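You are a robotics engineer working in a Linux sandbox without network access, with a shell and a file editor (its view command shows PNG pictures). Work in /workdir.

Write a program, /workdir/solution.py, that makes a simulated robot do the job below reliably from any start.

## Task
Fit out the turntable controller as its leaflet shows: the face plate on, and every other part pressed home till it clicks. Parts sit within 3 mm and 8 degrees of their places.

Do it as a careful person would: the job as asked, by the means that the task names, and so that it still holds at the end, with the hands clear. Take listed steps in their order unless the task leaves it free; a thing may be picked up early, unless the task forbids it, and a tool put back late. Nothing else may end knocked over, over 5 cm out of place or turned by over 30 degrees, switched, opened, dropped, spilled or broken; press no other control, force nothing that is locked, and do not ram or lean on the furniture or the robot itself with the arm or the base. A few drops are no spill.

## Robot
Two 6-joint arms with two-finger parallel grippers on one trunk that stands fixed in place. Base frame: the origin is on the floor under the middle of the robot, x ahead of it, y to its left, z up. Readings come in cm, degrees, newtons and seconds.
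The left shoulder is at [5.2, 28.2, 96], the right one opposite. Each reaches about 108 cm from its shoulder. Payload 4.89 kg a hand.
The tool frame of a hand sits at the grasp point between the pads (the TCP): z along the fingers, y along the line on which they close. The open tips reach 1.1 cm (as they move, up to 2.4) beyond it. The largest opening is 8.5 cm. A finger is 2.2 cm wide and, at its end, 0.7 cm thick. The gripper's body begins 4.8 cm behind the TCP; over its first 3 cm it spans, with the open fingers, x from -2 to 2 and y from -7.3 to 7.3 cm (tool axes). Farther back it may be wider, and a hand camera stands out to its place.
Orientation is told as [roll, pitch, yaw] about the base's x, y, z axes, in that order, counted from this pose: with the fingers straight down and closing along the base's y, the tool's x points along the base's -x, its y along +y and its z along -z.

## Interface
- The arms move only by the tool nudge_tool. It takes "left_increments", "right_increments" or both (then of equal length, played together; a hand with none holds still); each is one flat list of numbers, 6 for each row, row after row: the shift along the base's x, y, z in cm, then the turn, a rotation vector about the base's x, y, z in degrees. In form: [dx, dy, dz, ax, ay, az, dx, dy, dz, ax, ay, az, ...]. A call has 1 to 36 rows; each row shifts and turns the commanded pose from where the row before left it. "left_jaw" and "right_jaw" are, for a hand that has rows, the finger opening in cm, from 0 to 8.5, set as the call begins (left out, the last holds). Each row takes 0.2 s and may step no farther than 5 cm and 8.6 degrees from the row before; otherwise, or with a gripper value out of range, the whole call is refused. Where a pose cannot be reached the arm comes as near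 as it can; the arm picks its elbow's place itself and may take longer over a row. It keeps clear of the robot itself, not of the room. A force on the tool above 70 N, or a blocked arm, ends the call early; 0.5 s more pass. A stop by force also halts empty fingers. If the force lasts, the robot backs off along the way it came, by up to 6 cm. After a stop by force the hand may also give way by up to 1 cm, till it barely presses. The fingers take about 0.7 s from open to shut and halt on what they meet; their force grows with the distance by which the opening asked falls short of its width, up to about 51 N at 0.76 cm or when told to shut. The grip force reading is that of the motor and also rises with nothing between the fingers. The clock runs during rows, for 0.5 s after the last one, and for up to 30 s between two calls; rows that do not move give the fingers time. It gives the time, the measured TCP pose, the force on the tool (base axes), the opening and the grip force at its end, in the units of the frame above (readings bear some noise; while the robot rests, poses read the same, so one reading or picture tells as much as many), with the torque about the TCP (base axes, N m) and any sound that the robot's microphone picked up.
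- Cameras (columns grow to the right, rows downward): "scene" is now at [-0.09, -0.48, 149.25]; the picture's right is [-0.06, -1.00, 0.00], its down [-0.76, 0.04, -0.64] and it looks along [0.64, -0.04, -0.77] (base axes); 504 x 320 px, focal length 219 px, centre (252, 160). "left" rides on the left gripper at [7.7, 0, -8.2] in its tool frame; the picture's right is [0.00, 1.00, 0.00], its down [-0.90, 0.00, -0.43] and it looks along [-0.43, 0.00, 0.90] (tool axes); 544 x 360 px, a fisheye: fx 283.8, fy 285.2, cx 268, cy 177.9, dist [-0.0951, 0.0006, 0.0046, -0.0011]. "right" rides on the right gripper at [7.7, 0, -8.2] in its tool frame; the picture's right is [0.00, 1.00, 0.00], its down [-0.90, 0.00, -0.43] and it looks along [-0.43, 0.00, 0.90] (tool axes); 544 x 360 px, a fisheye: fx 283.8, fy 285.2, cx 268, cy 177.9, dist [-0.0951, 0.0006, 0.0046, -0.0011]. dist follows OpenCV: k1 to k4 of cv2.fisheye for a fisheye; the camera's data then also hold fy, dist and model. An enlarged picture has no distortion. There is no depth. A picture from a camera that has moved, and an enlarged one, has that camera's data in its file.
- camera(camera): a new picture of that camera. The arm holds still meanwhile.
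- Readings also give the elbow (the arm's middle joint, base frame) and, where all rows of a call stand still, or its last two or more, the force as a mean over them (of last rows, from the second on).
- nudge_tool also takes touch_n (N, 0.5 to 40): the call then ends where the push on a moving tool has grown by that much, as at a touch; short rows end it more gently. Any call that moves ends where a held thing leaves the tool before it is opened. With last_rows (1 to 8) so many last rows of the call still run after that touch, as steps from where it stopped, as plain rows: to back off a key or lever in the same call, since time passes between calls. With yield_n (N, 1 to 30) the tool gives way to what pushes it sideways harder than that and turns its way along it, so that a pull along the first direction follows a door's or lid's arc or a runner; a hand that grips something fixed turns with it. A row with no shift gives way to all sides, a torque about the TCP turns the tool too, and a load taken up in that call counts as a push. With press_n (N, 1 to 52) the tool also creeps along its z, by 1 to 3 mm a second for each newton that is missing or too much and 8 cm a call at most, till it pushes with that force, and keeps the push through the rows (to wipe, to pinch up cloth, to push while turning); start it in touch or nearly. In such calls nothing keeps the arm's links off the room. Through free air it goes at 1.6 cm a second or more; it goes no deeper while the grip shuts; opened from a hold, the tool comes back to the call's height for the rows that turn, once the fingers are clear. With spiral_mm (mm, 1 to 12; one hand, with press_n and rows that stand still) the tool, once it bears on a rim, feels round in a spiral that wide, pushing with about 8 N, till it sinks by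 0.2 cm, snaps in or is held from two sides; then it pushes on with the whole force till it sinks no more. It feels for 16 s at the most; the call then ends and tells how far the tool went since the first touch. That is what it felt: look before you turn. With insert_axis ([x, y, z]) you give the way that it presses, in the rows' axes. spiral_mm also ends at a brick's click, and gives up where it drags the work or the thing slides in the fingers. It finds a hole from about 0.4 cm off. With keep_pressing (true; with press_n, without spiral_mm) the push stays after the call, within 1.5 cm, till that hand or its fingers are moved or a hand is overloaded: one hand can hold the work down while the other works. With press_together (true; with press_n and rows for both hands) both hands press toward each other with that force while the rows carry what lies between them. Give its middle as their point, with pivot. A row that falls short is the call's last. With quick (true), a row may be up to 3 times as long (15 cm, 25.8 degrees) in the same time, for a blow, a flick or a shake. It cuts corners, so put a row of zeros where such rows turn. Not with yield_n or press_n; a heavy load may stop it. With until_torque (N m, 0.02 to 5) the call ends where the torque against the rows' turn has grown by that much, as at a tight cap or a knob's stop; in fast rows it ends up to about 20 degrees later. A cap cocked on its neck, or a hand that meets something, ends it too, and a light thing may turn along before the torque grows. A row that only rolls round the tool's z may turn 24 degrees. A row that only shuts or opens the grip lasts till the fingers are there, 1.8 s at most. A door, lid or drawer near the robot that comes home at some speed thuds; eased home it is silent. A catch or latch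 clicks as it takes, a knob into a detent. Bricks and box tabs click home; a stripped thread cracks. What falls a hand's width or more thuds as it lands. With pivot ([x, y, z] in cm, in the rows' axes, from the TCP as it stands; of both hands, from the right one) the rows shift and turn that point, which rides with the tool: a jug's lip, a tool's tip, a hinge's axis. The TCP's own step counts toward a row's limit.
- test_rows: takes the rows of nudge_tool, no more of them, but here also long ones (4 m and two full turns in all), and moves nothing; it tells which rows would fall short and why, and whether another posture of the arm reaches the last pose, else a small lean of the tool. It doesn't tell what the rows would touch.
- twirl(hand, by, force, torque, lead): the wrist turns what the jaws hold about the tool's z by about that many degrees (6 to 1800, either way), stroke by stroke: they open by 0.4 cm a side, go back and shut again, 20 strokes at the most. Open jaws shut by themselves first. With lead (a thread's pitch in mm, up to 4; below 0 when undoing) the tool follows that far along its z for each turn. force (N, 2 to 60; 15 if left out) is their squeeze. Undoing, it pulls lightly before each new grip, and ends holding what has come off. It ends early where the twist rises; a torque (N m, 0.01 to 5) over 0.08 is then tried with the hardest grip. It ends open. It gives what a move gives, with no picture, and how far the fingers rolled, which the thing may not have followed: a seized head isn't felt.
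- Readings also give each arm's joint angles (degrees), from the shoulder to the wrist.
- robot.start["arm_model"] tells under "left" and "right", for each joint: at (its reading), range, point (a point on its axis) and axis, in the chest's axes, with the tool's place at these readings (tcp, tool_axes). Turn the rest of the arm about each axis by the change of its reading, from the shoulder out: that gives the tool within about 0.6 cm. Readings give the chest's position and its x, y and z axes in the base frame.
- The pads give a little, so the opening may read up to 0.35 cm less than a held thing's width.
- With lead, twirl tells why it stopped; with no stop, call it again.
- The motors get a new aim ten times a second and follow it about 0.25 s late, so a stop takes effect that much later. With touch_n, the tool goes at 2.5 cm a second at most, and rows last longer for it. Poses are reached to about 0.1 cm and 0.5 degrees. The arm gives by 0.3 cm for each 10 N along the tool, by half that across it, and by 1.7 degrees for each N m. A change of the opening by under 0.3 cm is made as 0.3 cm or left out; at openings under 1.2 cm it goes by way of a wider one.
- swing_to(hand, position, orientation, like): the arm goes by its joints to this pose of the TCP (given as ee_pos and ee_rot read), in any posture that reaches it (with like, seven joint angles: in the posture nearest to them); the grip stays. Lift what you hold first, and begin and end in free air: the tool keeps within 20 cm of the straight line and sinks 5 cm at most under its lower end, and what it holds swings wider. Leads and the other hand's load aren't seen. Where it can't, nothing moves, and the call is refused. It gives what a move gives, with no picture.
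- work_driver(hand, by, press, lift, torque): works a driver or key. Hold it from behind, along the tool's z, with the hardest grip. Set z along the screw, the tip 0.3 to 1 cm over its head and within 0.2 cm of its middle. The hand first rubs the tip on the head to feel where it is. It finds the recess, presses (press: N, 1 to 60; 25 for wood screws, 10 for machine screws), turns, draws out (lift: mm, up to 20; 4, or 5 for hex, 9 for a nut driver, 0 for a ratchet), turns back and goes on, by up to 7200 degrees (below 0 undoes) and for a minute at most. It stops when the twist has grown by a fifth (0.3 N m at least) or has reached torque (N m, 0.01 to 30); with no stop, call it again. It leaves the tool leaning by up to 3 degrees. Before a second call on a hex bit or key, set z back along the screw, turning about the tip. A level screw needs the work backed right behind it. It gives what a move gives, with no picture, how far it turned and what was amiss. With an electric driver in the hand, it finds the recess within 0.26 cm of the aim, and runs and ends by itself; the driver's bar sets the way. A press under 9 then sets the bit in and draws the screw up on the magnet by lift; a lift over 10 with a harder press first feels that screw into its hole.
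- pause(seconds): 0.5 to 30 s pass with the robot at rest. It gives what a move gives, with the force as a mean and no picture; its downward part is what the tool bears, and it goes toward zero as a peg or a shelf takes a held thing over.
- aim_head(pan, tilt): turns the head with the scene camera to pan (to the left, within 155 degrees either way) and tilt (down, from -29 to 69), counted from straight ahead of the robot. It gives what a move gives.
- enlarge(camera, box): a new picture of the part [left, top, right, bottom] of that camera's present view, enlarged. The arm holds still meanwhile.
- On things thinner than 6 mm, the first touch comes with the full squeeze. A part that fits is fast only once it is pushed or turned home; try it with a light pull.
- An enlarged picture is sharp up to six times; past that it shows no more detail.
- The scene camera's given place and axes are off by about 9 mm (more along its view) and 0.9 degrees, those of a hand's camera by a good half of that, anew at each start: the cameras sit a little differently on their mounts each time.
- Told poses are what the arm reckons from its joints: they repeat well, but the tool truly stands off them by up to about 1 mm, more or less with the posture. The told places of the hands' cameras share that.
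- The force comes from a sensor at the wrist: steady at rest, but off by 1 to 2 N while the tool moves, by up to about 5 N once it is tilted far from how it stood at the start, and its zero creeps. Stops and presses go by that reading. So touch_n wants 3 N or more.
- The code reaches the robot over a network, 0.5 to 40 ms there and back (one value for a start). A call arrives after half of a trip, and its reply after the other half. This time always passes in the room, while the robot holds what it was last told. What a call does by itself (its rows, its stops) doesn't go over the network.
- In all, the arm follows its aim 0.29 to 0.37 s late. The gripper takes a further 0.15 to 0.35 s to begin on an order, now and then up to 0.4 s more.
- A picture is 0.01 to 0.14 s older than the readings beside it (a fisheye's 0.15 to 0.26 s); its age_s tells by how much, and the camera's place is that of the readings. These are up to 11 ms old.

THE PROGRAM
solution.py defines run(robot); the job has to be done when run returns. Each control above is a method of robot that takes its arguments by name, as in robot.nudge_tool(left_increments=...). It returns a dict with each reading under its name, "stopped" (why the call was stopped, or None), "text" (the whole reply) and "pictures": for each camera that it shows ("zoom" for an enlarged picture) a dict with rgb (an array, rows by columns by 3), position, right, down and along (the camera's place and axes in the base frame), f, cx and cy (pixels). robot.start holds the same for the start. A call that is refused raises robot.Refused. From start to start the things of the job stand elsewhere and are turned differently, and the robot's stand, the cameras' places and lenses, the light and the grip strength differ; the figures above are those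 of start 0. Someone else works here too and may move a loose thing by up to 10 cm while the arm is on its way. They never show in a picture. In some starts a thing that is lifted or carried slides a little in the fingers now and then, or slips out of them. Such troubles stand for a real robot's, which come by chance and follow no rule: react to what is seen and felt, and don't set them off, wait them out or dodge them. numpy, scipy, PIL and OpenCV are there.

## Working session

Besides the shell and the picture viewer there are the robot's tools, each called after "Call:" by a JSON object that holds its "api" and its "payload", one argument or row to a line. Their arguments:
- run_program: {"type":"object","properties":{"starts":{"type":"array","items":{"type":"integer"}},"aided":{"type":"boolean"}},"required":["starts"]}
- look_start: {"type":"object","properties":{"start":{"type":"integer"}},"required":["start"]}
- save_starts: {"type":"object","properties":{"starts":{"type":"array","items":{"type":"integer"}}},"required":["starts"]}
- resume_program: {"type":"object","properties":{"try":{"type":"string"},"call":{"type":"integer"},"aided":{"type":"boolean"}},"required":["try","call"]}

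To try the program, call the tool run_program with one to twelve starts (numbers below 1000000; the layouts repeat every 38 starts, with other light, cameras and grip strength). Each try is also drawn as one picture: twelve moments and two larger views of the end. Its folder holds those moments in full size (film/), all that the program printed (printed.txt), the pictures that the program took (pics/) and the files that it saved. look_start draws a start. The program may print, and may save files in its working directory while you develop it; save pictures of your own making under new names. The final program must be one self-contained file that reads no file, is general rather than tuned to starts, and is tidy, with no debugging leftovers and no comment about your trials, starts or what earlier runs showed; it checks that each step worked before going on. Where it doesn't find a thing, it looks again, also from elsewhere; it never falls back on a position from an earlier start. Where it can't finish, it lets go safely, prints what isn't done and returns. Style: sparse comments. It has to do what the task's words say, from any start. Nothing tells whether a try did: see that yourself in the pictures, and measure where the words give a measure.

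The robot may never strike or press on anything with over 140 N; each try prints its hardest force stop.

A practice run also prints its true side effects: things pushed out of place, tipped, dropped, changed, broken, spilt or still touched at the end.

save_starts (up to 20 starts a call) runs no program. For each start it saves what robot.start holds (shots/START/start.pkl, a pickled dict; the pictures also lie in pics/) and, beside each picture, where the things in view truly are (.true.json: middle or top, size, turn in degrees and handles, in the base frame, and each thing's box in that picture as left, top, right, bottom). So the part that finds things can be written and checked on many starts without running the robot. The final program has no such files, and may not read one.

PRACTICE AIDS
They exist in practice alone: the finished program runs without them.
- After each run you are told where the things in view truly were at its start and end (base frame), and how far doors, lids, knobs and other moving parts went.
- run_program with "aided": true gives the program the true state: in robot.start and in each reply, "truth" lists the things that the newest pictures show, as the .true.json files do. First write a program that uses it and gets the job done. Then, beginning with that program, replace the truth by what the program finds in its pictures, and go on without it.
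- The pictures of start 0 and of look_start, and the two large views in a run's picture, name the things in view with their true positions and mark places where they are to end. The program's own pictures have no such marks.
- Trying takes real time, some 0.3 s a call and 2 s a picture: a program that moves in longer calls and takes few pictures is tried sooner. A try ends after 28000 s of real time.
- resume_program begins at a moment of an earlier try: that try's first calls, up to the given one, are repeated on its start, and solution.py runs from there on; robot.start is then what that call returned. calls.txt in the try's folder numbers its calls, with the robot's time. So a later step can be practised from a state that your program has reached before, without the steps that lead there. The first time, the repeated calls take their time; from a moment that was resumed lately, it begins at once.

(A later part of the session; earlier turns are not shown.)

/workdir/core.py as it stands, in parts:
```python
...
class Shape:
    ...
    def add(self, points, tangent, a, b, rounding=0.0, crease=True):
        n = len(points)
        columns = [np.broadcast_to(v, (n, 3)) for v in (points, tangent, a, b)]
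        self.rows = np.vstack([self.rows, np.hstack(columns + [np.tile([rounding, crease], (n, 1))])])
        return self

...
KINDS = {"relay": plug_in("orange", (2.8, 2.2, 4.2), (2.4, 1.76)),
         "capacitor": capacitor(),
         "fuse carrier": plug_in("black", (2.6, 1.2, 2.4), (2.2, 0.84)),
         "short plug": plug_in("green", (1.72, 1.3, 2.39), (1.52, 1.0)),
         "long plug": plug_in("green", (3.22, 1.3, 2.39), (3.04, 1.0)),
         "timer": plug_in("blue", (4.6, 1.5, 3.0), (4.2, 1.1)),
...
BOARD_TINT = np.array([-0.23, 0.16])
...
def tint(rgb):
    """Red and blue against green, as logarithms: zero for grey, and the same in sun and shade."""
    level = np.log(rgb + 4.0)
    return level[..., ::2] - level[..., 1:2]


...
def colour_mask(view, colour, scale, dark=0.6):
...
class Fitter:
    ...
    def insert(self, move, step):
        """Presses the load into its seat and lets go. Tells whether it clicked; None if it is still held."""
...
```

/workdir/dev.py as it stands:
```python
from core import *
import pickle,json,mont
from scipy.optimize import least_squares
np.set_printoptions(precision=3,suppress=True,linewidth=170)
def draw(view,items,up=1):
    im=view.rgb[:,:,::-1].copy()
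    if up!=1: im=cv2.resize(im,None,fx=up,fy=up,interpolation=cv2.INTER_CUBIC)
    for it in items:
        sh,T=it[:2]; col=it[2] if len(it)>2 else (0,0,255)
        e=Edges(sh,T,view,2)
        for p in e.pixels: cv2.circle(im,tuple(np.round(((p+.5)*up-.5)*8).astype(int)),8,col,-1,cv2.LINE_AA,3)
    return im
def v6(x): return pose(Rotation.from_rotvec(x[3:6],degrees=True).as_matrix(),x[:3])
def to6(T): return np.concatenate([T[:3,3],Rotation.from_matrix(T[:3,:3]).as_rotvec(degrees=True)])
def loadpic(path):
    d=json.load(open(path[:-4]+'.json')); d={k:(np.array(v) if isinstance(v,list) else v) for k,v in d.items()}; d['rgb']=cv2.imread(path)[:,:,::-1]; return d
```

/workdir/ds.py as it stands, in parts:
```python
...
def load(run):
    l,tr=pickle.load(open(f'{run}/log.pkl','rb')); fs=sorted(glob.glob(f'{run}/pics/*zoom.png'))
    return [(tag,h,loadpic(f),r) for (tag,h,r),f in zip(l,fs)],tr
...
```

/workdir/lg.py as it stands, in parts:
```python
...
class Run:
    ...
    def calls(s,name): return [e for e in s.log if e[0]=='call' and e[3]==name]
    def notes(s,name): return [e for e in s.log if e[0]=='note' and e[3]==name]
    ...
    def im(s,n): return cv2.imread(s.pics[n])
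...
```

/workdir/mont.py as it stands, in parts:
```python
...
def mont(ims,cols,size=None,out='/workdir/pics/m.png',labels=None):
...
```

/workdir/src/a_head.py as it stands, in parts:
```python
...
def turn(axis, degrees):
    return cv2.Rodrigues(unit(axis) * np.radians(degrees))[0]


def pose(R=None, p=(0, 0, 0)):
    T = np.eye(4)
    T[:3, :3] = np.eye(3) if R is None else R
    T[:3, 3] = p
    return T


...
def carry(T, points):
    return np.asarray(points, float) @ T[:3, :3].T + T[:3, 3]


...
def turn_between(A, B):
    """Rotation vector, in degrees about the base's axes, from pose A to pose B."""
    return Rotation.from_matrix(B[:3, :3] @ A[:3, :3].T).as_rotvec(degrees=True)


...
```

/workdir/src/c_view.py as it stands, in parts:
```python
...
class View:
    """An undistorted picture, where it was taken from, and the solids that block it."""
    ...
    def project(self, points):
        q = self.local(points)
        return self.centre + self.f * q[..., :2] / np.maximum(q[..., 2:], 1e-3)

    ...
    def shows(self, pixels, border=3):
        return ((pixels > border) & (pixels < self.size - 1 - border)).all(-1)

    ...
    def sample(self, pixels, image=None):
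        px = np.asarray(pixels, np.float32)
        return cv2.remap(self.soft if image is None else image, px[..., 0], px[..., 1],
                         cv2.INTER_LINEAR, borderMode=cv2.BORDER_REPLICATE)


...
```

Call:
{"api": "run_program", "payload": {
  "starts": [0,16,2,3,4,8],
  "aided": true
}}

```text
start 0: the program ran to its end; ended at 914 s after 632 calls; force stops 0; side effects: none; picture: runs/014_start0/film.png
truly, at the start (base frame, cm): controller chassis middle [71.8, -1.3, 78.0], turned 31.0 degrees; face plate middle [47.0, 1.8, 75.6], turned -45.0 degrees; orange relay middle [60.6, 16.9, 76.0], turned -80.0 degrees; fuse carrier middle [82.5, -22.9, 75.5], turned 15.0 degrees; fuse carrier middle [68.8, -25.3, 75.5], turned -143.0 degrees; short terminal plug middle [58.1, -10.5, 75.5], turned -25.0 degrees; long terminal plug middle [48.0, 15.0, 75.5], turned -125.0 degrees; timer module middle [78.9, -12.7, 75.6], turned -172.0 degrees; round capacitor middle [48.9, 8.6, 76.1], turned -30.0 degrees; fluted knob middle [74.2, -30.0, 75.7], turned -115.0 degrees; fluted knob middle [67.5, -20.1, 75.7], turned -134.0 degrees; red lamp lens middle [89.9, -8.2, 75.7], turned -78.0 degrees; purple cloth middle [66.5, 32.8, 75.6], its own corners [[59.0, 42.5, 74.1], [71.1, 37.0, 74.1], [66.6, 22.7, 74.1], [63.5, 23.4, 74.1]], 26% lying open; blue work board middle [67.2, -5.0, 74.4], turned -45.0 degrees; controller leaflet middle [99.9, 7.0, 87.3], turned -39.0 degrees
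truly, at the end (base frame, cm): controller chassis middle [71.9, -1.3, 78.0], turned 31.0 degrees; face plate middle [74.4, -5.1, 79.0], turned 31.0 degrees; orange relay middle [63.2, -1.2, 79.8], turned 31.0 degrees; fuse carrier middle [71.4, 3.8, 78.9], turned 31.0 degrees; fuse carrier middle [75.4, 6.2, 78.9], turned 32.0 degrees; short terminal plug middle [65.4, -4.8, 78.9], turned 32.0 degrees; long terminal plug middle [69.8, -2.1, 78.9], turned -148.0 degrees; timer module middle [76.0, 1.6, 79.2], turned -149.0 degrees; round capacitor middle [67.3, 1.3, 79.7], turned -113.0 degrees; fluted knob middle [74.0, -5.4, 80.7], turned -88.0 degrees; fluted knob middle [69.0, -8.4, 80.7], turned -117.0 degrees; red lamp lens middle [79.6, -2.0, 80.6], turned -78.0 degrees
All parts are fitted.
calls 632 t 914.5 cpu 40

start 16: the program ran to its end; ended at 1249 s after 816 calls; force stops 0; side effects: none; picture: runs/014_start16/film.png
truly, at the start (base frame, cm): controller chassis middle [70.3, -5.7, 78.0], turned -45.0 degrees; face plate middle [47.7, 0.5, 75.6], turned -45.0 degrees; orange relay middle [74.3, 5.7, 76.0], turned 161.0 degrees; fuse carrier middle [68.5, -24.8, 75.5], turned 113.0 degrees; fuse carrier middle [88.3, -14.2, 75.5], turned 32.0 degrees; short terminal plug middle [60.1, 11.7, 75.5], turned -108.0 degrees; long terminal plug middle [67.7, 14.0, 75.5], turned 75.0 degrees; timer module middle [77.0, -20.8, 75.6], turned 146.0 degrees; round capacitor middle [54.3, 9.0, 76.1], turned -142.0 degrees; fluted knob middle [84.5, -19.2, 75.7], turned 148.0 degrees; fluted knob middle [80.3, -25.2, 75.7], turned 0.0 degrees; red lamp lens middle [74.7, -28.2, 75.7], turned 36.0 degrees; blue work board middle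 [67.8, -6.2, 74.4], turned -45.0 degrees; purple cloth middle [66.5, 32.8, 75.6], its own corners [[59.0, 42.5, 74.1], [71.1, 37.0, 74.1], [66.6, 22.7, 74.1], [63.5, 23.4, 74.1]], 26% lying open
truly, at the end (base frame, cm): controller chassis middle [70.5, -5.6, 78.0], turned -45.0 degrees; face plate middle [67.2, -8.8, 79.0], turned -45.0 degrees; orange relay middle [68.5, 2.8, 79.8], turned 135.0 degrees; fuse carrier middle [78.4, -7.0, 79.5], turned 135.0 degrees; fuse carrier middle [75.5, -4.0, 79.4], turned -45.0 degrees; short terminal plug middle [65.5, -0.1, 78.9], turned -45.0 degrees; long terminal plug middle [69.2, -3.8, 79.0], turned 136.0 degrees; timer module middle [74.3, -8.9, 79.2], turned 136.0 degrees; round capacitor middle [71.9, -0.5, 79.6], turned -147.0 degrees; fluted knob middle [67.0, -8.6, 80.7], turned 163.0 degrees; fluted knob middle [62.9, -4.5, 80.7], turned 24.0 degrees; red lamp lens middle [71.6, -13.3, 80.6], turned 49.0 degrees
All parts are fitted.
calls 816 t 1249.1 cpu 56

start 2: the program ran to its end; ended at 1201 s after 814 calls; force stops 0; side effects: none; picture: runs/014_start2/film.png
truly, at the start (base frame, cm): controller chassis middle [65.1, 0.0, 78.0], turned -45.0 degrees; face plate middle [42.8, 15.8, 75.6], turned -42.0 degrees; orange relay middle [54.8, 28.3, 76.0], turned -18.0 degrees; fuse carrier middle [72.0, -27.1, 75.5], turned -36.0 degrees; fuse carrier middle [84.7, -15.6, 75.5], turned 74.0 degrees; short terminal plug middle [68.5, 10.0, 75.5], turned 52.0 degrees; long terminal plug middle [55.9, 12.1, 75.5], turned -65.0 degrees; timer module middle [89.6, -6.3, 75.6], turned 128.0 degrees; round capacitor middle [50.3, 24.7, 76.1], turned -149.0 degrees; fluted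 knob middle [93.8, -11.7, 75.7], turned 82.0 degrees; fluted knob middle [68.0, -16.0, 75.7], turned -75.0 degrees; red lamp lens middle [60.5, -16.2, 75.7], turned 19.0 degrees; purple cloth middle [62.9, 36.4, 75.6], its own corners [[55.4, 46.1, 74.1], [67.6, 40.6, 74.1], [63.1, 26.2, 74.1], [59.9, 26.9, 74.1]], 26% lying open; controller leaflet middle [95.5, 12.7, 87.3], turned -51.0 degrees; blue work board middle [63.6, -1.4, 74.4], turned -45.0 degrees
truly, at the end (base frame, cm): controller chassis middle [65.1, 0.0, 78.0], turned -45.0 degrees; face plate middle [61.8, -3.3, 79.0], turned -45.0 degrees; orange relay middle [63.1, 8.5, 79.8], turned -45.0 degrees; fuse carrier middle [73.2, -1.5, 78.9], turned -44.0 degrees; fuse carrier middle [69.9, 1.7, 78.9], turned 136.0 degrees; short terminal plug middle [60.2, 5.5, 78.9], turned 135.0 degrees; long terminal plug middle [63.9, 1.8, 78.9], turned 136.0 degrees; timer module middle [69.0, -3.3, 79.2], turned 135.0 degrees; round capacitor middle [66.5, 5.1, 79.7], turned -166.0 degrees; fluted knob middle [61.6, -3.0, 80.7], turned 95.0 degrees; fluted knob middle [57.5, 1.1, 80.7], turned -65.0 degrees; red lamp lens middle [66.3, -7.6, 80.6], turned 29.0 degrees; door lever middle [60.9, 90.7, 102.1], turned to -0.0 degrees (shut 0.0, open 40.0)
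truly, parts that move: door lever turns from 0 (shut) to 40 (open) degrees: -0 at the start, -0 to -0 on the way, -0 at the end
All parts are fitted.
calls 814 t 1201.1 cpu 51

start 3: the program ran to its end; ended at 1135 s after 753 calls; force stops 0; side effects: none; picture: runs/014_start3/film.png
truly, at the start (base frame, cm): controller chassis middle [75.2, 5.2, 78.0], turned -44.0 degrees; face plate middle [53.6, 10.3, 75.6], turned -44.0 degrees; orange relay middle [53.4, 18.9, 76.0], turned 112.0 degrees; fuse carrier middle [72.9, -15.7, 75.5], turned 137.0 degrees; fuse carrier middle [92.4, -7.7, 75.5], turned -63.0 degrees; short terminal plug middle [61.1, 22.0, 75.5], turned 95.0 degrees; long terminal plug middle [62.0, 31.2, 75.5], turned -152.0 degrees; timer module middle [83.9, -7.7, 75.6], turned 135.0 degrees; round capacitor middle [74.5, 22.7, 76.1], turned -87.0 degrees; fluted knob middle [86.9, -11.4, 75.7], turned -139.0 degrees; fluted knob middle [76.7, -18.6, 75.7], turned 97.0 degrees; red lamp lens middle [99.1, -0.9, 75.7], turned 43.0 degrees; purple cloth middle [70.0, 43.4, 75.6], its own corners [[62.5, 53.1, 74.1], [74.6, 47.6, 74.1], [70.2, 33.3, 74.1], [67.0, 34.0, 74.1]], 26% lying open; blue work board middle [73.8, 3.7, 74.4], turned -44.0 degrees; controller leaflet middle [99.9, 22.8, 87.3], turned -59.0 degrees
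truly, at the end (base frame, cm): controller chassis middle [75.3, 5.2, 78.0], turned -45.0 degrees; face plate middle [72.1, 1.9, 79.0], turned -44.0 degrees; orange relay middle [73.3, 13.6, 79.8], turned 135.0 degrees; fuse carrier middle [83.4, 3.7, 78.9], turned 136.0 degrees; fuse carrier middle [80.1, 6.9, 78.9], turned 136.0 degrees; short terminal plug middle [70.3, 10.6, 78.9], turned 135.0 degrees; long terminal plug middle [74.1, 7.0, 78.9], turned 136.0 degrees; timer module middle [79.2, 1.9, 79.2], turned 136.0 degrees; round capacitor middle [76.7, 10.3, 79.7], turned -92.0 degrees; fluted knob middle [67.7, 6.2, 80.7], turned -125.0 degrees; fluted knob middle [71.8, 2.2, 80.7], turned 108.0 degrees; red lamp lens middle [76.5, -2.5, 80.6], turned 27.0 degrees
All parts are fitted.
calls 753 t 1135.1 cpu 47

start 4: the program ran to its end; ended at 18 s after 15 calls; force stops 0; side effects: none; picture: runs/014_start4/film.png
truly, at the start (base frame, cm): controller chassis middle [65.4, -0.8, 78.0], turned -45.0 degrees; face plate middle [43.8, 4.4, 75.6], turned -45.0 degrees; orange relay middle [54.8, 25.3, 76.0], turned -172.0 degrees; fuse carrier middle [83.5, -14.1, 75.5], turned -59.0 degrees; fuse carrier middle [71.9, -17.8, 75.5], turned -54.0 degrees; short terminal plug middle [50.7, 23.9, 75.5], turned -38.0 degrees; long terminal plug middle [52.7, 17.0, 75.5], turned 1.0 degrees; timer module middle [94.8, -12.8, 75.6], turned 138.0 degrees; round capacitor middle [42.4, 14.3, 76.1], turned -24.0 degrees; fluted knob middle [62.0, -19.0, 75.7], turned 158.0 degrees; fluted knob middle [71.8, -25.5, 75.7], turned 11.0 degrees; red lamp lens middle [86.5, -3.9, 75.7], turned 85.0 degrees; purple cloth middle [62.9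, 36.4, 75.6], its own corners [[55.4, 46.1, 74.1], [67.6, 40.6, 74.1], [63.1, 26.2, 74.1], [59.9, 26.9, 74.1]], 26% lying open; blue work board middle [64.0, -2.2, 74.4], turned -45.0 degrees
truly, at the end (base frame, cm): controller chassis middle [65.4, -0.8, 78.0], turned -45.0 degrees; face plate middle [43.8, 4.4, 75.6], turned -45.0 degrees; orange relay middle [54.8, 25.3, 76.0], turned -172.0 degrees; fuse carrier middle [83.5, -14.1, 75.5], turned -59.0 degrees; fuse carrier middle [71.9, -17.8, 75.5], turned -54.0 degrees; short terminal plug middle [50.7, 23.9, 75.5], turned -38.0 degrees; long terminal plug middle [52.7, 17.0, 75.5], turned 1.0 degrees; timer module middle [94.8, -12.8, 75.6], turned 138.0 degrees; round capacitor middle [42.4, 14.3, 76.1], turned -24.0 degrees; fluted knob middle [62.0, -19.0, 75.7], turned 158.0 degrees; fluted knob middle [71.8, -25.5, 75.7], turned 11.0 degrees; red lamp lens middle [86.5, -3.9, 75.7], turned 85.0 degrees
Stopped: the work board was not found
Not fitted: relay, capacitor, fuse carrier, fuse carrier, short plug, long plug, timer, face plate, knob, knob, lens
calls 15 t 18.0 cpu 1

start 8: the program ran to its end; ended at 1034 s after 702 calls; force stops 0; side effects: none; picture: runs/014_start8/film.png
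truly, at the start (base frame, cm): controller chassis middle [79.8, -8.8, 78.0], turned 49.0 degrees; face plate middle [51.2, -1.7, 75.6], turned -47.0 degrees; orange relay middle [61.1, 10.0, 76.0], turned 131.0 degrees; fuse carrier middle [82.7, -33.8, 75.5], turned 95.0 degrees; fuse carrier middle [74.8, -33.3, 75.5], turned -162.0 degrees; short terminal plug middle [61.7, 20.2, 75.5], turned -140.0 degrees; long terminal plug middle [68.2, 0.8, 75.5], turned -22.0 degrees; timer module middle [93.5, -21.4, 75.6], turned 71.0 degrees; round capacitor middle [60.1, -12.7, 76.1], turned -33.0 degrees; fluted knob middle [88.5, -15.9, 75.7], turned 121.0 degrees; fluted knob middle [83.9, -21.1, 75.7], turned 96.0 degrees; red lamp lens middle [67.8, -25.0, 75.7], turned 93.0 degrees; purple cloth middle [70.0, 29.3, 75.6], its own corners [[62.5, 39.0, 74.1], [74.6, 33.5, 74.1], [70.2, 19.2, 74.1], [67.0, 19.8, 74.1]], 26% lying open; blue work board middle [71.1, -9.0, 74.4], turned -47.0 degrees
truly, at the end (base frame, cm): controller chassis middle [79.9, -8.7, 78.0], turned 49.0 degrees; face plate middle [83.3, -11.8, 79.0], turned 49.0 degrees; orange relay middle [71.6, -11.3, 79.8], turned 48.0 degrees; fuse carrier middle [80.9, -0.6, 78.9], turned -131.0 degrees; fuse carrier middle [77.9, -4.1, 78.9], turned -133.0 degrees; short terminal plug middle [74.8, -14.1, 78.9], turned -131.0 degrees; long terminal plug middle [78.2, -10.1, 78.9], turned 48.0 degrees; timer module middle [82.9, -4.7, 79.2], turned 49.0 degrees; round capacitor middle [74.8, -7.7, 79.7], turned 142.0 degrees; fluted knob middle [79.3, -16.4, 80.7], turned 121.0 degrees; fluted knob middle [83.1, -12.1, 80.7], turned 102.0 degrees; red lamp lens middle [87.5, -7.1, 80.6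], turned 96.0 degrees; door lever middle [67.9, 83.7, 102.1], turned to -0.0 degrees (shut 0.0, open 40.0)
truly, parts that move: door lever turns from 0 (shut) to 40 (open) degrees: -0 at the start, -0 to -0 on the way, -0 at the end
All parts are fitted.
calls 702 t 1033.7 cpu 41
```

```bash
cd /workdir && python3 tr.py 16 | grep -v "inspect.*True" | cut -c1-170 | head -70
```

```text
18 calib [-0.2  -0.01 -0.72  0.37  0.61  0.24] 0.012
36 MAP [('whi', 48, 0), ('gre', 60, 12), ('gre', 68, 14), ('pur', 54, 9), ('ora', 74, 6), ('blu', 77, -21), ('bla', 88, -14), ('bla', 84, -19), ('bla', 69, -25), ('red', 
52 PLAN relay at [73.6  3.8 75.9] tilt 90 ('right', 'lean 1/0', 'w 2.8', 'gape 4.5', 'board 90', array([45.3,  7.3, 75.9])) cpu 0.7
71 PLAN relay at [45.3  7.3 75.9] tilt 90 ('right', 'lean 45/45', 'w 2.8', 'gape 4.5', 'board 0', array([45.3,  9.4, 74.8])) cpu 0.2
91 PLAN relay at [45.3  9.4 74.8] tilt 0 ('right', 'lean 0/0', 'w 2.8', 'gape 4.5', 'seat', array([68.4,  2.8, 77.7])) cpu 0.2
111 162 r6 press_n=27 [68.33  2.75 82.29] [-0. -1. 45.] F [-5. -5. 27.] w 2.79 heard: snap
124 NOTE check relay True False True (array([0.04, 0.  , 0.83]), 0.75)
131 PLAN capacitor at [52.4  8.5 76.1] tilt 89 ('right', 'lean 44/45', 'w 2.5', 'gape 4.2', 'board 0', array([51. ,  9.4, 74.8])) cpu 0.5
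150 PLAN capacitor at [50.9  9.4 74.8] tilt 0 ('right', 'lean 0/0', 'w 2.5', 'gape 4.2', 'seat', array([71.8, -0.6, 77.6])) cpu 3.0
171 255 r6 press_n=38 [71.83 -0.57 81.16] [ 0.  0. 45.] F [-8. -6. 32.] w 2.44 heard: snap
184 NOTE check capacitor True False True (array([0.06, 0.07, 0.91]), 0.76)
194 PLAN fuse carrier at [ 87.6 -13.2  75.5] tilt 91 ('right', 'lean 1/0', 'w 2.6', 'gape 4.3', 'board 90', array([49.8,  9.6, 75.4])) cpu 0.4
214 PLAN fuse carrier at [49.8  9.6 75.4] tilt 90 ('right', 'lean 30/60', 'w 2.6', 'gape 4.3', 'board 0', array([51. ,  9.4, 74.8])) cpu 0.3
234 PLAN fuse carrier at [51.   9.4 74.8] tilt 0 ('right', 'lean 0/0', 'w 1.2', 'gape 2.9', 'seat', array([75.2, -4. , 77.6])) cpu 0.3
244 260 insert False
270 NOTE check fuse carrier False False False (array([0.13, 0.65, 2.25]), 0.44)
270 280 push False
290 NOTE check fuse carrier False True False (array([0.19, 0.34, 4.69]), 0.43)
290 300 push False
310 NOTE check fuse carrier False True True (array([0.1 , 0.09, 1.87]), 0.47)
323 PLAN fuse carrier at [ 67.4 -25.2  75.5] tilt 90 ('right', 'lean 30/60', 'w 2.6', 'gape 4.3', 'board 0', array([ 66.5, -20.3,  74.8])) cpu 0.3
323 334 pick False
334 341 inspect black [ 68.5 -24.8  75.6] False
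359 MAP [('whi', 48, 0), ('gre', 60, 12), ('blu', 77, -21), ('bla', 80, -25), ('bla', 65, -19), ('gre', 68, 14), ('bla', 84, -19), ('red', 75, -28), ('bla', 78, 18), ('bl
334 359 recover None
372 PLAN fuse carrier at [ 64.2 -19.   75.5] tilt 90 ('right', 'lean 1/0', 'w 2.6', 'gape 4.3', 'board 90', array([50.1,  8.6, 75.4])) cpu 0.5
391 PLAN fuse carrier at [50.1  8.6 75.4] tilt 90 ('right', 'lean 45/45', 'w 2.6', 'gape 4.3', 'board 0', array([50.8,  9.5, 74.8])) cpu 0.2
406 613 r1  [48.99  8.47 79.83] [ -0. -48.  30.] F [ 0. -3. -3.] w 0.0 the held thing left the tool; the 
401 406 set_down Slipped()
408 415 recover None
416 PLAN fuse carrier at [50.8  9.4 74.9] tilt 3 ('right', 'lean 3/0', 'w 1.2', 'gape 2.9', 'seat', array([78.5, -7.3, 77.7])) cpu 0.2
425 440 insert False
450 NOTE check fuse carrier False False False (array([0.18, 0.07, 3.97]), 0.48)
450 460 push False
470 NOTE check fuse carrier False True True (array([0.24, 0.01, 5.84]), 0.52)
477 PLAN short plug at [61.3 11.4 75.6] tilt 91 ('right', 'lean 31/60', 'w 1.7', 'gape 3.4', 'board 0', array([57.9,  8.1, 74.8])) cpu 0.2
496 PLAN short plug at [57.9  8.1 74.8] tilt 0 ('right', 'lean 0/0', 'w 1.3', 'gape 3.0', 'seat', array([65.6, -0.1, 77.6])) cpu 0.2
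517 780 r6 press_n=27 [65.46 -0.07 81.37] [  0.  -3. -45.] F [-6. -5. 28.] w 1.28 heard: snap
530 NOTE check short plug True False True (array([0.06, 0.01, 3.57]), 0.66)
537 PLAN long plug at [66.7 14.3 75.5] tilt 90 ('right', 'lean 0/0', 'w 2.4', 'gape 4.1', 'board 90', array([56.7, 14. , 75.5])) cpu 0.5
556 PLAN long plug at [56.7 14.  75.5] tilt 90 ('right', 'lean 30/60', 'w 3.2', 'gape 4.9', 'board 0', array([57.9, 10.9, 74.8])) cpu 0.3
577 PLAN long plug at [57.9 10.9 74.8] tilt 0 ('right', 'lean 0/0', 'w 1.3', 'gape 3.0', 'seat', array([69.2, -3.8, 77.7])) cpu 0.3
597 909 r6 press_n=27 [69.21 -3.94 81.5 ] [ -1.  -2. 136.] F [-4. -3. 26.] w 1.28 heard: snap
610 NOTE check long plug True False True (array([0.05, 0.06, 3.31]), 0.66)
617 PLAN timer at [ 76.2 -22.   75.6] tilt 90 ('right', 'lean 30/60', 'w 4.6', 'gape 5.4', 'board 0', array([57.9, 13.8, 74.8])) cpu 0.2
636 PLAN timer at [58.  13.8 74.8] tilt 0 ('right', 'lean 0/0', 'w 1.5', 'gape 3.2', 'seat', array([74.3, -8.9, 77.7])) cpu 0.3
656 1004 r6 press_n=27 [74.28 -8.95 81.46] [  0.   1. -44.] F [-6. -3. 25.] w 1.47 heard: snap
669 NOTE check timer True False True (array([0.02, 0.02, 1.21]), 0.73)
676 PLAN face plate at [47.8  0.5 74.9] tilt 1 ('right', 'lean 1/0', 'w 4.0', 'gape 5.7', 'seat', array([67.2, -8.9, 78.2])) cpu 0.1
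685 697 insert False
707 NOTE check face plate False False True (array([0.05, 0.04, 0.4 ]), 0.78)
708 PLAN knob at [ 80.3 -25.1  74.9] tilt 0 ('right', 'lean 0/0', 'w 2.2', 'gape 3.9', 'seat', array([62.9, -4.5, 79.9])) cpu 2.3
727 1116 r6 press_n=27 [62.86 -4.35 82.64] [-0.  2. 74.] F [-6. -4. 27.] w 2.16 heard: snap
740 NOTE check knob True False True (array([0.05, 0.05, 1.91]), 0.73)
741 PLAN knob at [ 84.5 -19.1  74.9] tilt 0 ('right', 'lean 0/0', 'w 2.2', 'gape 3.9', 'seat', array([67. , -8.6, 79.9])) cpu 2.0
760 1165 r6 press_n=27 [66.98 -8.48 82.55] [ 0.  2. 74.] F [-7. -4. 28.] w 2.2 heard: snap
773 NOTE check knob True False True (array([0.02, 0.05, 0.64]), 0.79)
780 PLAN lens at [ 74.8 -28.2  74.9] tilt 1 ('right', 'lean 1/0', 'w 1.7', 'gape 3.4', 'seat', array([ 71.6, -13.3,  79.8])) cpu 1.4
801 1224 r6 press_n=38 [ 71.66 -13.37  82.29] [  1.   3. -45.] F [-6. -4. 37.] w 1.67 heard: snap
814 NOTE check lens True False True (array([0.02, 0.02, 1.65]), 0.76)
```

```bash
cd /workdir && python3 - <<'EOF'
from lg import *
r=Run('4')
print([(e[1],round(e[5][0],1)) for e in r.calls('board_in_scene')])
ims=[]
for f in [r.d+'/pics/000_scene.png']+[r.pics[k] for k in sorted(r.pics)][:2]:
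    v=View(loadpic(f)); im=v.rgb[:,:,::-1].copy(); ims.append(im.copy())
    s=v.f/110
    im[colour_mask(v,'board',s)>0]=(255,0,0); im[colour_mask(v,'green',s)>0]=(0,255,0); ims.append(im)
mont.mont(ims,2,(700,445))
EOF
```

```text
[(0, np.float64(45.2)), (3, np.float64(45.2)), (5, np.float64(45.1)), (7, np.float64(45.1)), (9, np.float64(44.9)), (11, np.float64(46.8)), (13, np.float64(53.0))]
```

View /workdir/pics/m.png

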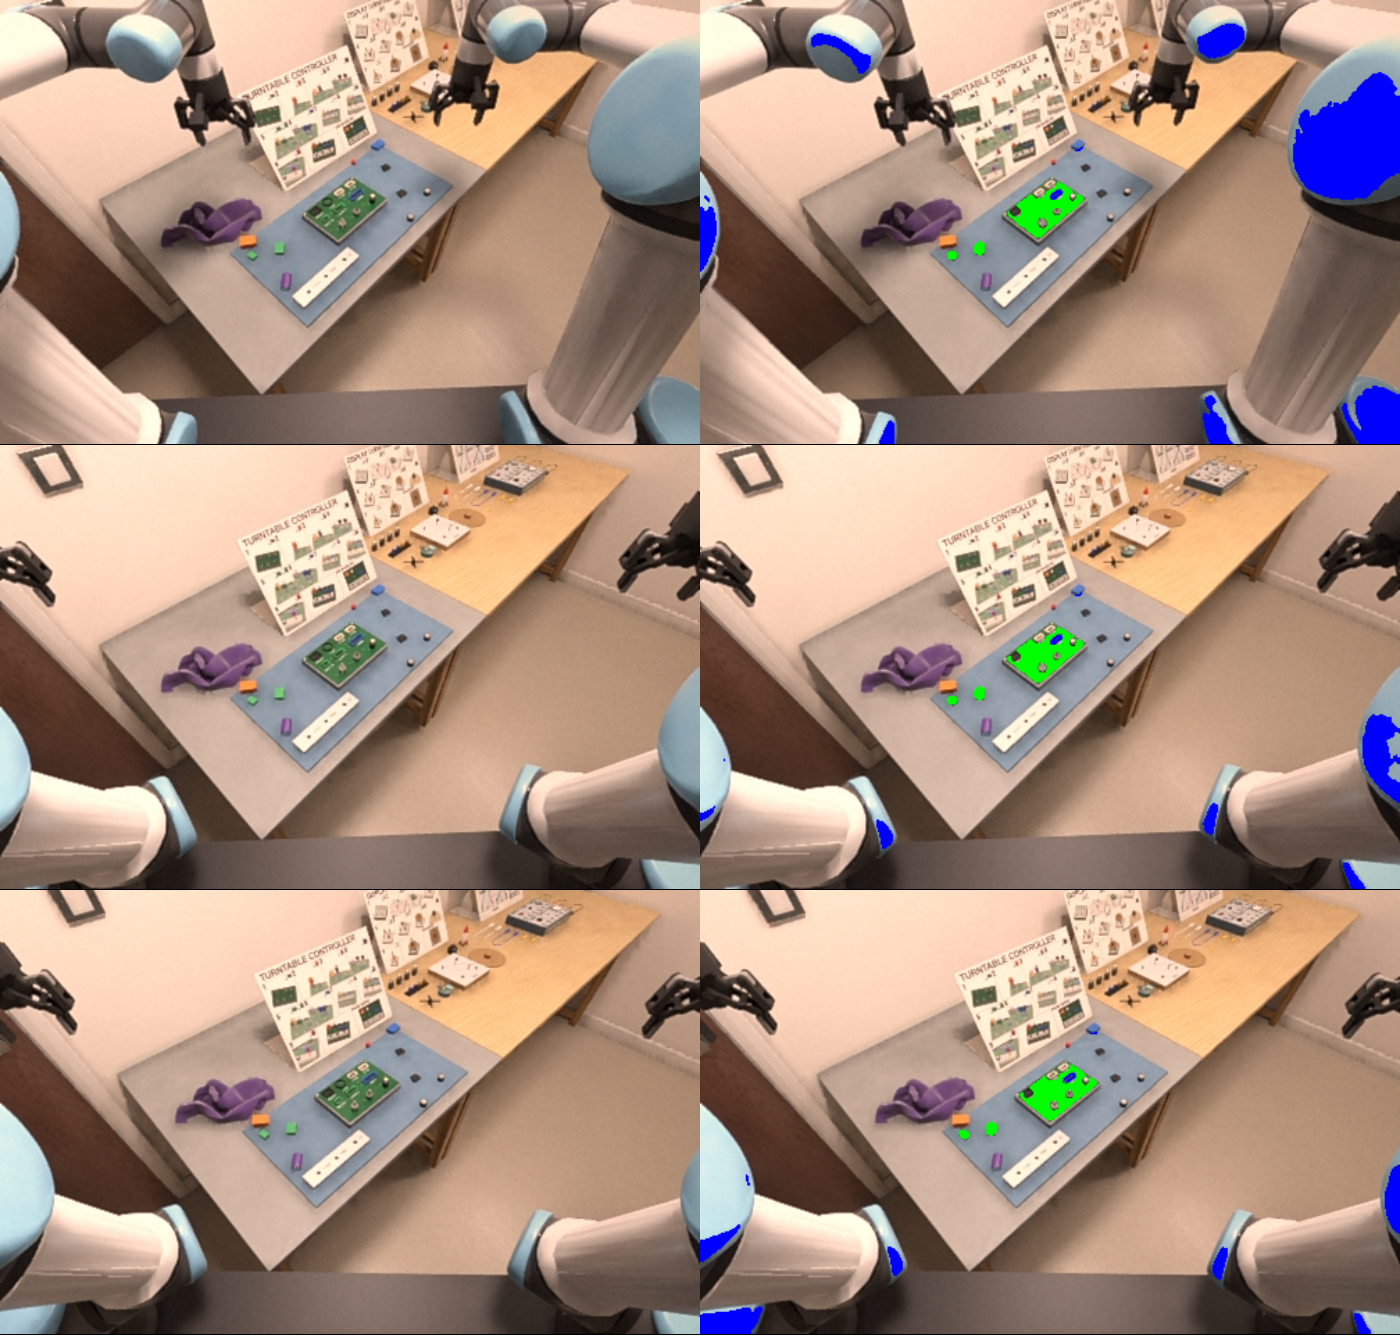

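```bash
cd /workdir && python3 tr.py 16 244 281 | grep -v "r[0-9]* jaw=8.5" | cut -c1-150; python3 tr.py 16 425 461 | grep -v "r[0-9]* jaw=8.5" | cut -c1-150
python3 - <<'EOF'
from lg import *
r=Run('16')
pick=[k for k in sorted(r.pics) if 244<k<271 or 425<k<451]
mont.mont([r.im(k) for k in pick],5,(380,380),labels=pick)
EOF
```

```text
244 372 r3  [50.99  9.46 80.05] [ 0.  1. 60.] F [ 0. -0. -0.] w 1.23
234 244 pick True
245 373 r1  [51.    9.49 80.88] [ 0.  1. 60.] F [ 0. -1. -0.] w 1.23
247 380 r27  [75.11 -4.05 83.64] [  0.   0. -45.] F [ 0. -1.  0.] w 1.23
248   match fuse carrier [-0.09  0.01  0.1  -0.47 -0.93  0.76] 0.49
248   match fuse carrier [-0.46  0.04  0.24  0.3   1.07 -0.07] 0.61
248   match assembly [-0.05 -0.    0.04  0.12 -0.03 -0.04] 0.69
248 248 fits_at True
249 381 r1  [74.82 -3.71 83.65] [  0.  -1. -46.] F [ 0. -1. -0.] w 1.23
250 382 r4 touch_n=5 [74.81 -3.71 83.64] [  0.  -1. -46.] F [ 0. -1. -0.] w 1.23
251   match fuse carrier [-0.01 -0.03 -0.01 -0.17 -0.89  0.21] 0.55
251   match assembly [-0.    0.01  0.01  0.09  0.06  0.  ] 0.70
251 251 fits_at True
252 384 r2  [74.79 -3.73 83.6 ] [  0.   0. -45.] F [ 0. -1.  0.] w 1.23
247 252 line_up 
253 385 r6 press_n=8 [74.82 -3.72 82.19] [  0.   1. -45.] F [-2. -1. 11.] w 1.23
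254 387 r6 press_n=17 [74.83 -3.72 82.19] [  0.   1. -45.] F [-4. -2. 16.] w 1.23
255 389 r6 press_n=27 [74.83 -3.72 82.19] [  0.   1. -45.] F [-4. -2. 26.] w 1.23
256 391 r6 press_n=38 [74.85 -3.72 82.17] [  1.   1. -45.] F [-6. -4. 37.] w 1.23
257 394 r12 press_n=52 [75.18 -4.02 81.26] [  1.  -0. -45.] F [ -3. -13.  50.] w 1.23
258 396 r7 press_n=3 [74.98 -3.92 81.34] [  0.   0. -45.] F [ 3. -5.  4.] w 1.23
259 399 r5 jaw=1.93 [74.98 -3.92 81.34] [  0.   0. -45.] F [ 0. -1.  0.] w 1.87
260 400 r4  [74.77 -3.75 83.69] [  0.   0. -45.] F [ 0. -1. -0.] w 1.87
244 260 insert False
261 402 r2  [74.79 -3.73 86.62] [  0.   0. -45.] F [ 0. -1. -1.] w 1.87
270   match assembly [ 0.01  0.01 -0.01  0.01 -0.17 -0.01] 0.69
270 NOTE check fuse carrier False False False (array([0.13, 0.65, 2.25]), 0.44)
272 419 r11 jaw=0.0 [75.1  -4.02 85.34] [ 0. -0. 14.] F [ 0. -0.  0.] w 0.0
273 420 r5 touch_n=5 [75.14 -4.01 83.61] [ 0.  0. 15.] F [-1.  0.  0.] w 0.0
274 422 r6 press_n=8 [75.17 -4.04 83.31] [ 0.  0. 15.] F [-2. -1.  8.] w 0.0
275 424 r6 press_n=17 [75.18 -4.03 83.28] [ 0.  0. 15.] F [-3. -0. 16.] w 0.0
276 426 r6 press_n=27 [75.16 -4.   83.28] [ 0.  0. 15.] F [-6. -1. 27.] w 0.0
277 428 r6 press_n=38 [75.17 -3.98 83.24] [ 0.  0. 15.] F [-8. -2. 38.] w 0.0
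278 431 r12 press_n=52 [75.2  -3.96 83.2 ] [ 0.  0. 15.] F [-11.  -4.  53.] w 0.0
279 433 r7 press_n=3 [75.2  -4.07 83.33] [ 0.  0. 15.] F [-0. -1.  3.] w 0.0
280 435 r4  [75.14 -4.07 86.17] [ 0.  0. 15.] F [ 0. -1.  0.] w 0.0
270 280 push False
281 436 r1  [75.15 -4.07 86.62] [ 0.  0. 15.] F [-0. -0. -0.] w 0.0
425 639 r4  [50.75  9.54 80.11] [  0.   3. 117.] F [-0. -0. -0.] w 1.23
416 425 pick True
426 640 r1  [50.76  9.56 80.95] [  0.   3. 117.] F [ 1. -1. -1.] w 1.23
428 647 r30  [78.43 -7.24 83.59] [  0.   0. 135.] F [ 0. -1.  1.] w 1.23
429   match fuse carrier [-0.03 -0.    0.05  0.76  1.61  0.68] 0.50
429   match fuse carrier [-0.48  0.    0.22  0.11 -0.03 -0.11] 0.58
429   match assembly [ 0.03  0.04  0.    0.38 -0.41 -0.18] 0.66
429 429 fits_at True
430 648 r1  [78.88 -7.65 83.63] [ -0.  -0. 134.] F [ 0. -2.  0.] w 1.23
431 650 r4 touch_n=5 [78.86 -7.64 83.63] [ -1.   0. 134.] F [ 1. -1.  0.] w 1.23
432   match fuse carrier [-0.01 -0.01  0.02 -0.58  0.07  0.15] 0.67
432   match assembly [ 0.01 -0.01 -0.01 -0.12  0.11  0.1 ] 0.66
432 432 fits_at True
428 432 line_up 
433 652 r6 press_n=8 [78.87 -7.64 82.28] [ -1.   0. 134.] F [-2. -1. 10.] w 1.23
434 654 r6 press_n=17 [78.87 -7.63 82.28] [ -1.   0. 134.] F [-4. -2. 18.] w 1.23
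435 656 r6 press_n=27 [78.87 -7.62 82.27] [ -1.   1. 134.] F [-6. -3. 25.] w 1.23
436 657 r6 press_n=38 [78.88 -7.6  82.27] [ -1.   1. 134.] F [-9. -4. 37.] w 1.23
437 660 r12 press_n=52 [78.79 -7.46 82.01] [ -1.   1. 134.] F [-16.  -3.  52.] w 1.23
438 663 r7 press_n=3 [78.81 -7.51 82.03] [ -1.   0. 134.] F [1. 1. 3.] w 1.23
439 665 r5 jaw=1.93 [78.81 -7.62 81.91] [ -1.   0. 134.] F [ 0. -1.  0.] w 1.91
440 666 r4  [78.82 -7.62 84.41] [ -1.   0. 134.] F [ 1. -1.  0.] w 1.91
425 440 insert False
441 667 r1  [78.82 -7.61 86.58] [ -1.   0. 134.] F [ 0. -1. -0.] w 1.87
450   match assembly [ 0.05  0.01 -0.01  0.02 -0.18  0.03] 0.66
450 NOTE check fuse carrier False False False (array([0.18, 0.07, 3.97]), 0.48)
452 680 r11 jaw=0.0 [78.43 -7.1  85.27] [-0. -0. 14.] F [ 0. -1.  0.] w 0.0
453 682 r6 touch_n=5 [78.53 -7.07 83.21] [ 0. -0. 15.] F [ 0. -1.  2.] w 0.0
454 684 r6 press_n=8 [78.61 -7.02 83.19] [ 0. -0. 15.] F [-0. -1.  8.] w 0.0
455 686 r6 press_n=17 [78.65 -6.98 83.17] [ 0. -1. 15.] F [ 0.  1. 17.] w 0.0
456 688 r6 press_n=27 [78.75 -6.92 83.12] [ 0. -1. 15.] F [-0.  2. 28.] w 0.0
457 690 r6 press_n=38 [78.74 -6.92 83.1 ] [-0. -1. 15.] F [-1.  1. 37.] w 0.0
458 693 r12 press_n=52 [78.76 -6.91 83.07] [-0. -2. 15.] F [-4. -0. 52.] w 0.0
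459 695 r7 press_n=3 [78.55 -7.01 83.2 ] [ 0. -0. 15.] F [ 1. -1.  3.] w 0.0
460 696 r4  [78.52 -7.06 86.15] [ 0. -0. 15.] F [-0. -2. -0.] w 0.0
450 460 push False
461 697 r1  [78.53 -7.05 86.5 ] [ 0. -0. 15.] F [ 0. -1. -0.] w 0.0
```

View /workdir/pics/m.png

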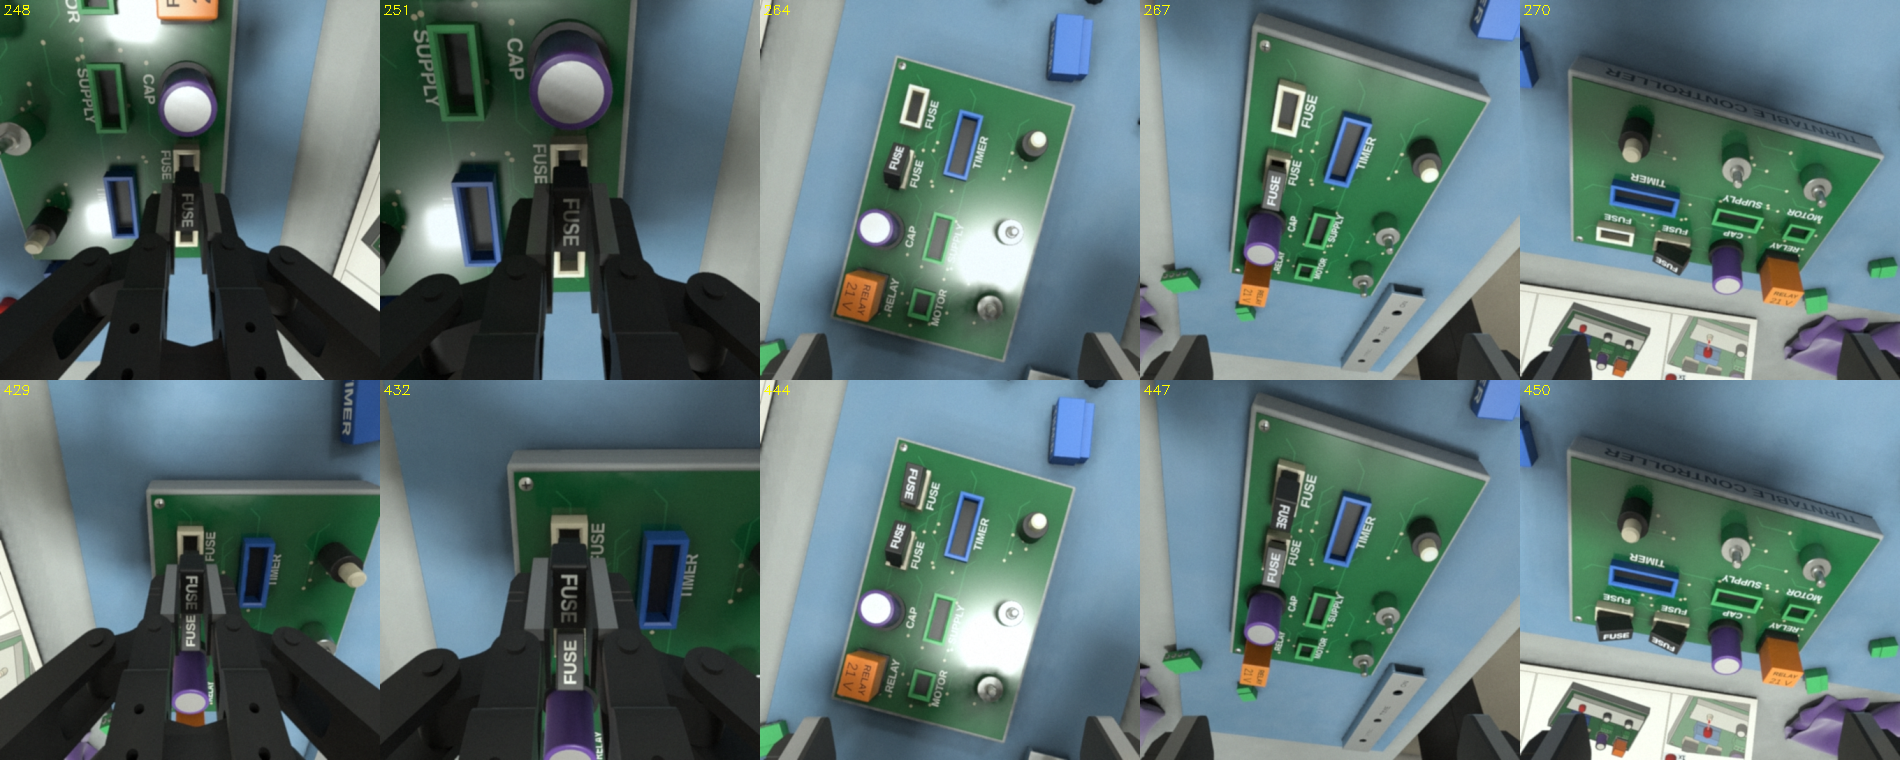

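```bash
cd /workdir && python3 - <<'EOF'
from lg import *
import collections
sup=collections.defaultdict(list); chk=collections.defaultdict(list)
for d in ('0','16','2','3','8'):
    r=Run('runs/014_start'+d); seen=set()
    for e in r.calls('firm_match'):
        if e[4][0]!='assembly' and np.linalg.norm(e[4][1][:3,3])<12 and e[1] not in seen:
            seen.add(e[1]); sup[e[4][0]].append(round(e[5][1],2))
            k=KINDS[e[4][0]]; dp=carry(e[5][0],k.middle)-carry(e[4][1],k.middle); dr=turn_between(e[4][1],e[5][0])
            if np.abs(dp).max()>.24 or np.abs(dr).max()>4 or e[5][1]<.42: print(d,e[1],e[4][0],dp.round(2),dr.round(0),'%.2f'%e[5][1])
    for e in r.notes('check'):
        chk[e[4]].append((int(e[5]),e[8][1]))
    print(d,[(e[1],e[3],e[4][1]['name'] if e[3]=='recover' else e[5]) for e in r.log if e[0]=='call' and (e[3]=='recover' or isinstance(e[5],str))])
    print('   snap at',[e[5].get('press_n') for e in r.log if e[0]=='move' and any('snap' in l for l in e[11])])
for k in sup: print(k,np.percentile(sup[k],[0,25,50,100]).round(2),chk[k])
EOF
python3 - <<'EOF'
import sys; sys.path.insert(0,'/workdir')
from dev import *
out=[]
for s in range(38):
    f=f'/workdir/shots/{s}/pics/000_scene.png'; v=View(loadpic(f)); t=json.load(open(f[:-4]+'.true.json')); t=t if isinstance(t,list) else t.get('things',t)
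    b=[x for x in t if x['name']=='blue work board']
    if not b: continue
    T=pose(turn(Z,b[0]['yaw']),b[0]['centre']); px=v.project(carry(T,[(x,y,.45) for x in range(-28,29,2) for y in range(-12,13,2)]))
    out.append(np.median(tint(v.sample(px[v.shows(px)][None]))[0],0)-BOARD_TINT)
out=np.array(out); print(out.mean(0),out.std(0),out.min(0),out.max(0))
EOF
```

```text
0 []
   snap at [38, 27, 38, 38, 17, 27, 27, 17, 27, 17]
16 85 relay [-0.06  0.04  0.27] [ 0.  5. -0.] 0.77
16 510 short plug [ 0.09 -0.03  0.05] [-0.  4.  0.] 0.41
16 [(359, 'recover', 'fuse carrier'), (406, 'set_down', 'Slipped()'), (415, 'recover', 'fuse carrier')]
   snap at [27, 38, 27, 27, 27, 27, 27, 38]
2 66 relay [0.09 0.09 0.25] [0. 5. 0.] 0.83
2 [(305, 'insert', 'Slipped()'), (332, 'recover', 'fuse carrier'), (399, 'insert', 'Slipped()'), (411, 'recover', 'fuse carrier')]
   snap at [38, 27, 38, 27, 27, 27, 27, 17, 17, 27]
3 65 relay [-0.16  0.02  0.22] [ 0.  7. -0.] 0.83
3 365 short plug [-0.   -0.02  0.02] [-0.  1.  0.] 0.41
3 [(526, 'recover', 'timer')]
   snap at [27, 27, 27, 27, 27, 17, 27, 27, 27, 27]
8 518 timer [-0.25  0.04  0.02] [ 0. -1.  0.] 0.71
8 [(224, 'recover', 'fuse carrier')]
   snap at [38, 27, 27, 27, 38, 38, 27, 27, 27, 27]
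relay [0.59 0.67 0.72 0.83] [(1, 0.81), (1, 0.75), (1, 0.74), (1, 0.76), (1, 0.72)]
capacitor [0.65 0.72 0.79 0.87] [(1, 0.82), (1, 0.76), (1, 0.86), (1, 0.8), (1, 0.78)]
fuse carrier [0.45 0.56 0.64 0.84] [(1, 0.79), (1, 0.79), (0, 0.44), (0, 0.43), (0, 0.47), (0, 0.48), (0, 0.52), (1, 0.73), (1, 0.79), (1, 0.74), (1, 0.77), (1, 0.73), (1, 0.73)]
short plug [0.41 0.46 0.5  0.82] [(1, 0.72), (1, 0.66), (1, 0.7), (1, 0.71), (1, 0.62)]
long plug [0.48 0.55 0.58 0.64] [(1, 0.68), (1, 0.66), (1, 0.66), (1, 0.75), (1, 0.72)]
timer [0.54 0.6  0.63 0.78] [(1, 0.7), (1, 0.73), (1, 0.75), (1, 0.76), (1, 0.72)]
face plate [0.71 0.72 0.74 0.84] [(0, 0.8), (0, 0.78), (0, 0.79), (0, 0.75), (0, 0.85)]
knob [0.75 0.82 0.83 0.92] [(1, 0.89), (1, 0.94), (1, 0.73), (1, 0.79), (1, 0.83), (1, 0.84), (1, 0.88), (1, 0.9), (1, 0.84), (1, 0.91)]
lens [0.72 0.74 0.82 0.91] [(1, 0.88), (1, 0.76), (1, 0.75), (1, 0.85), (1, 0.84)]
[-0.003 -0.031] [0.051 0.045] [-0.1   -0.161] [0.172 0.088]
```

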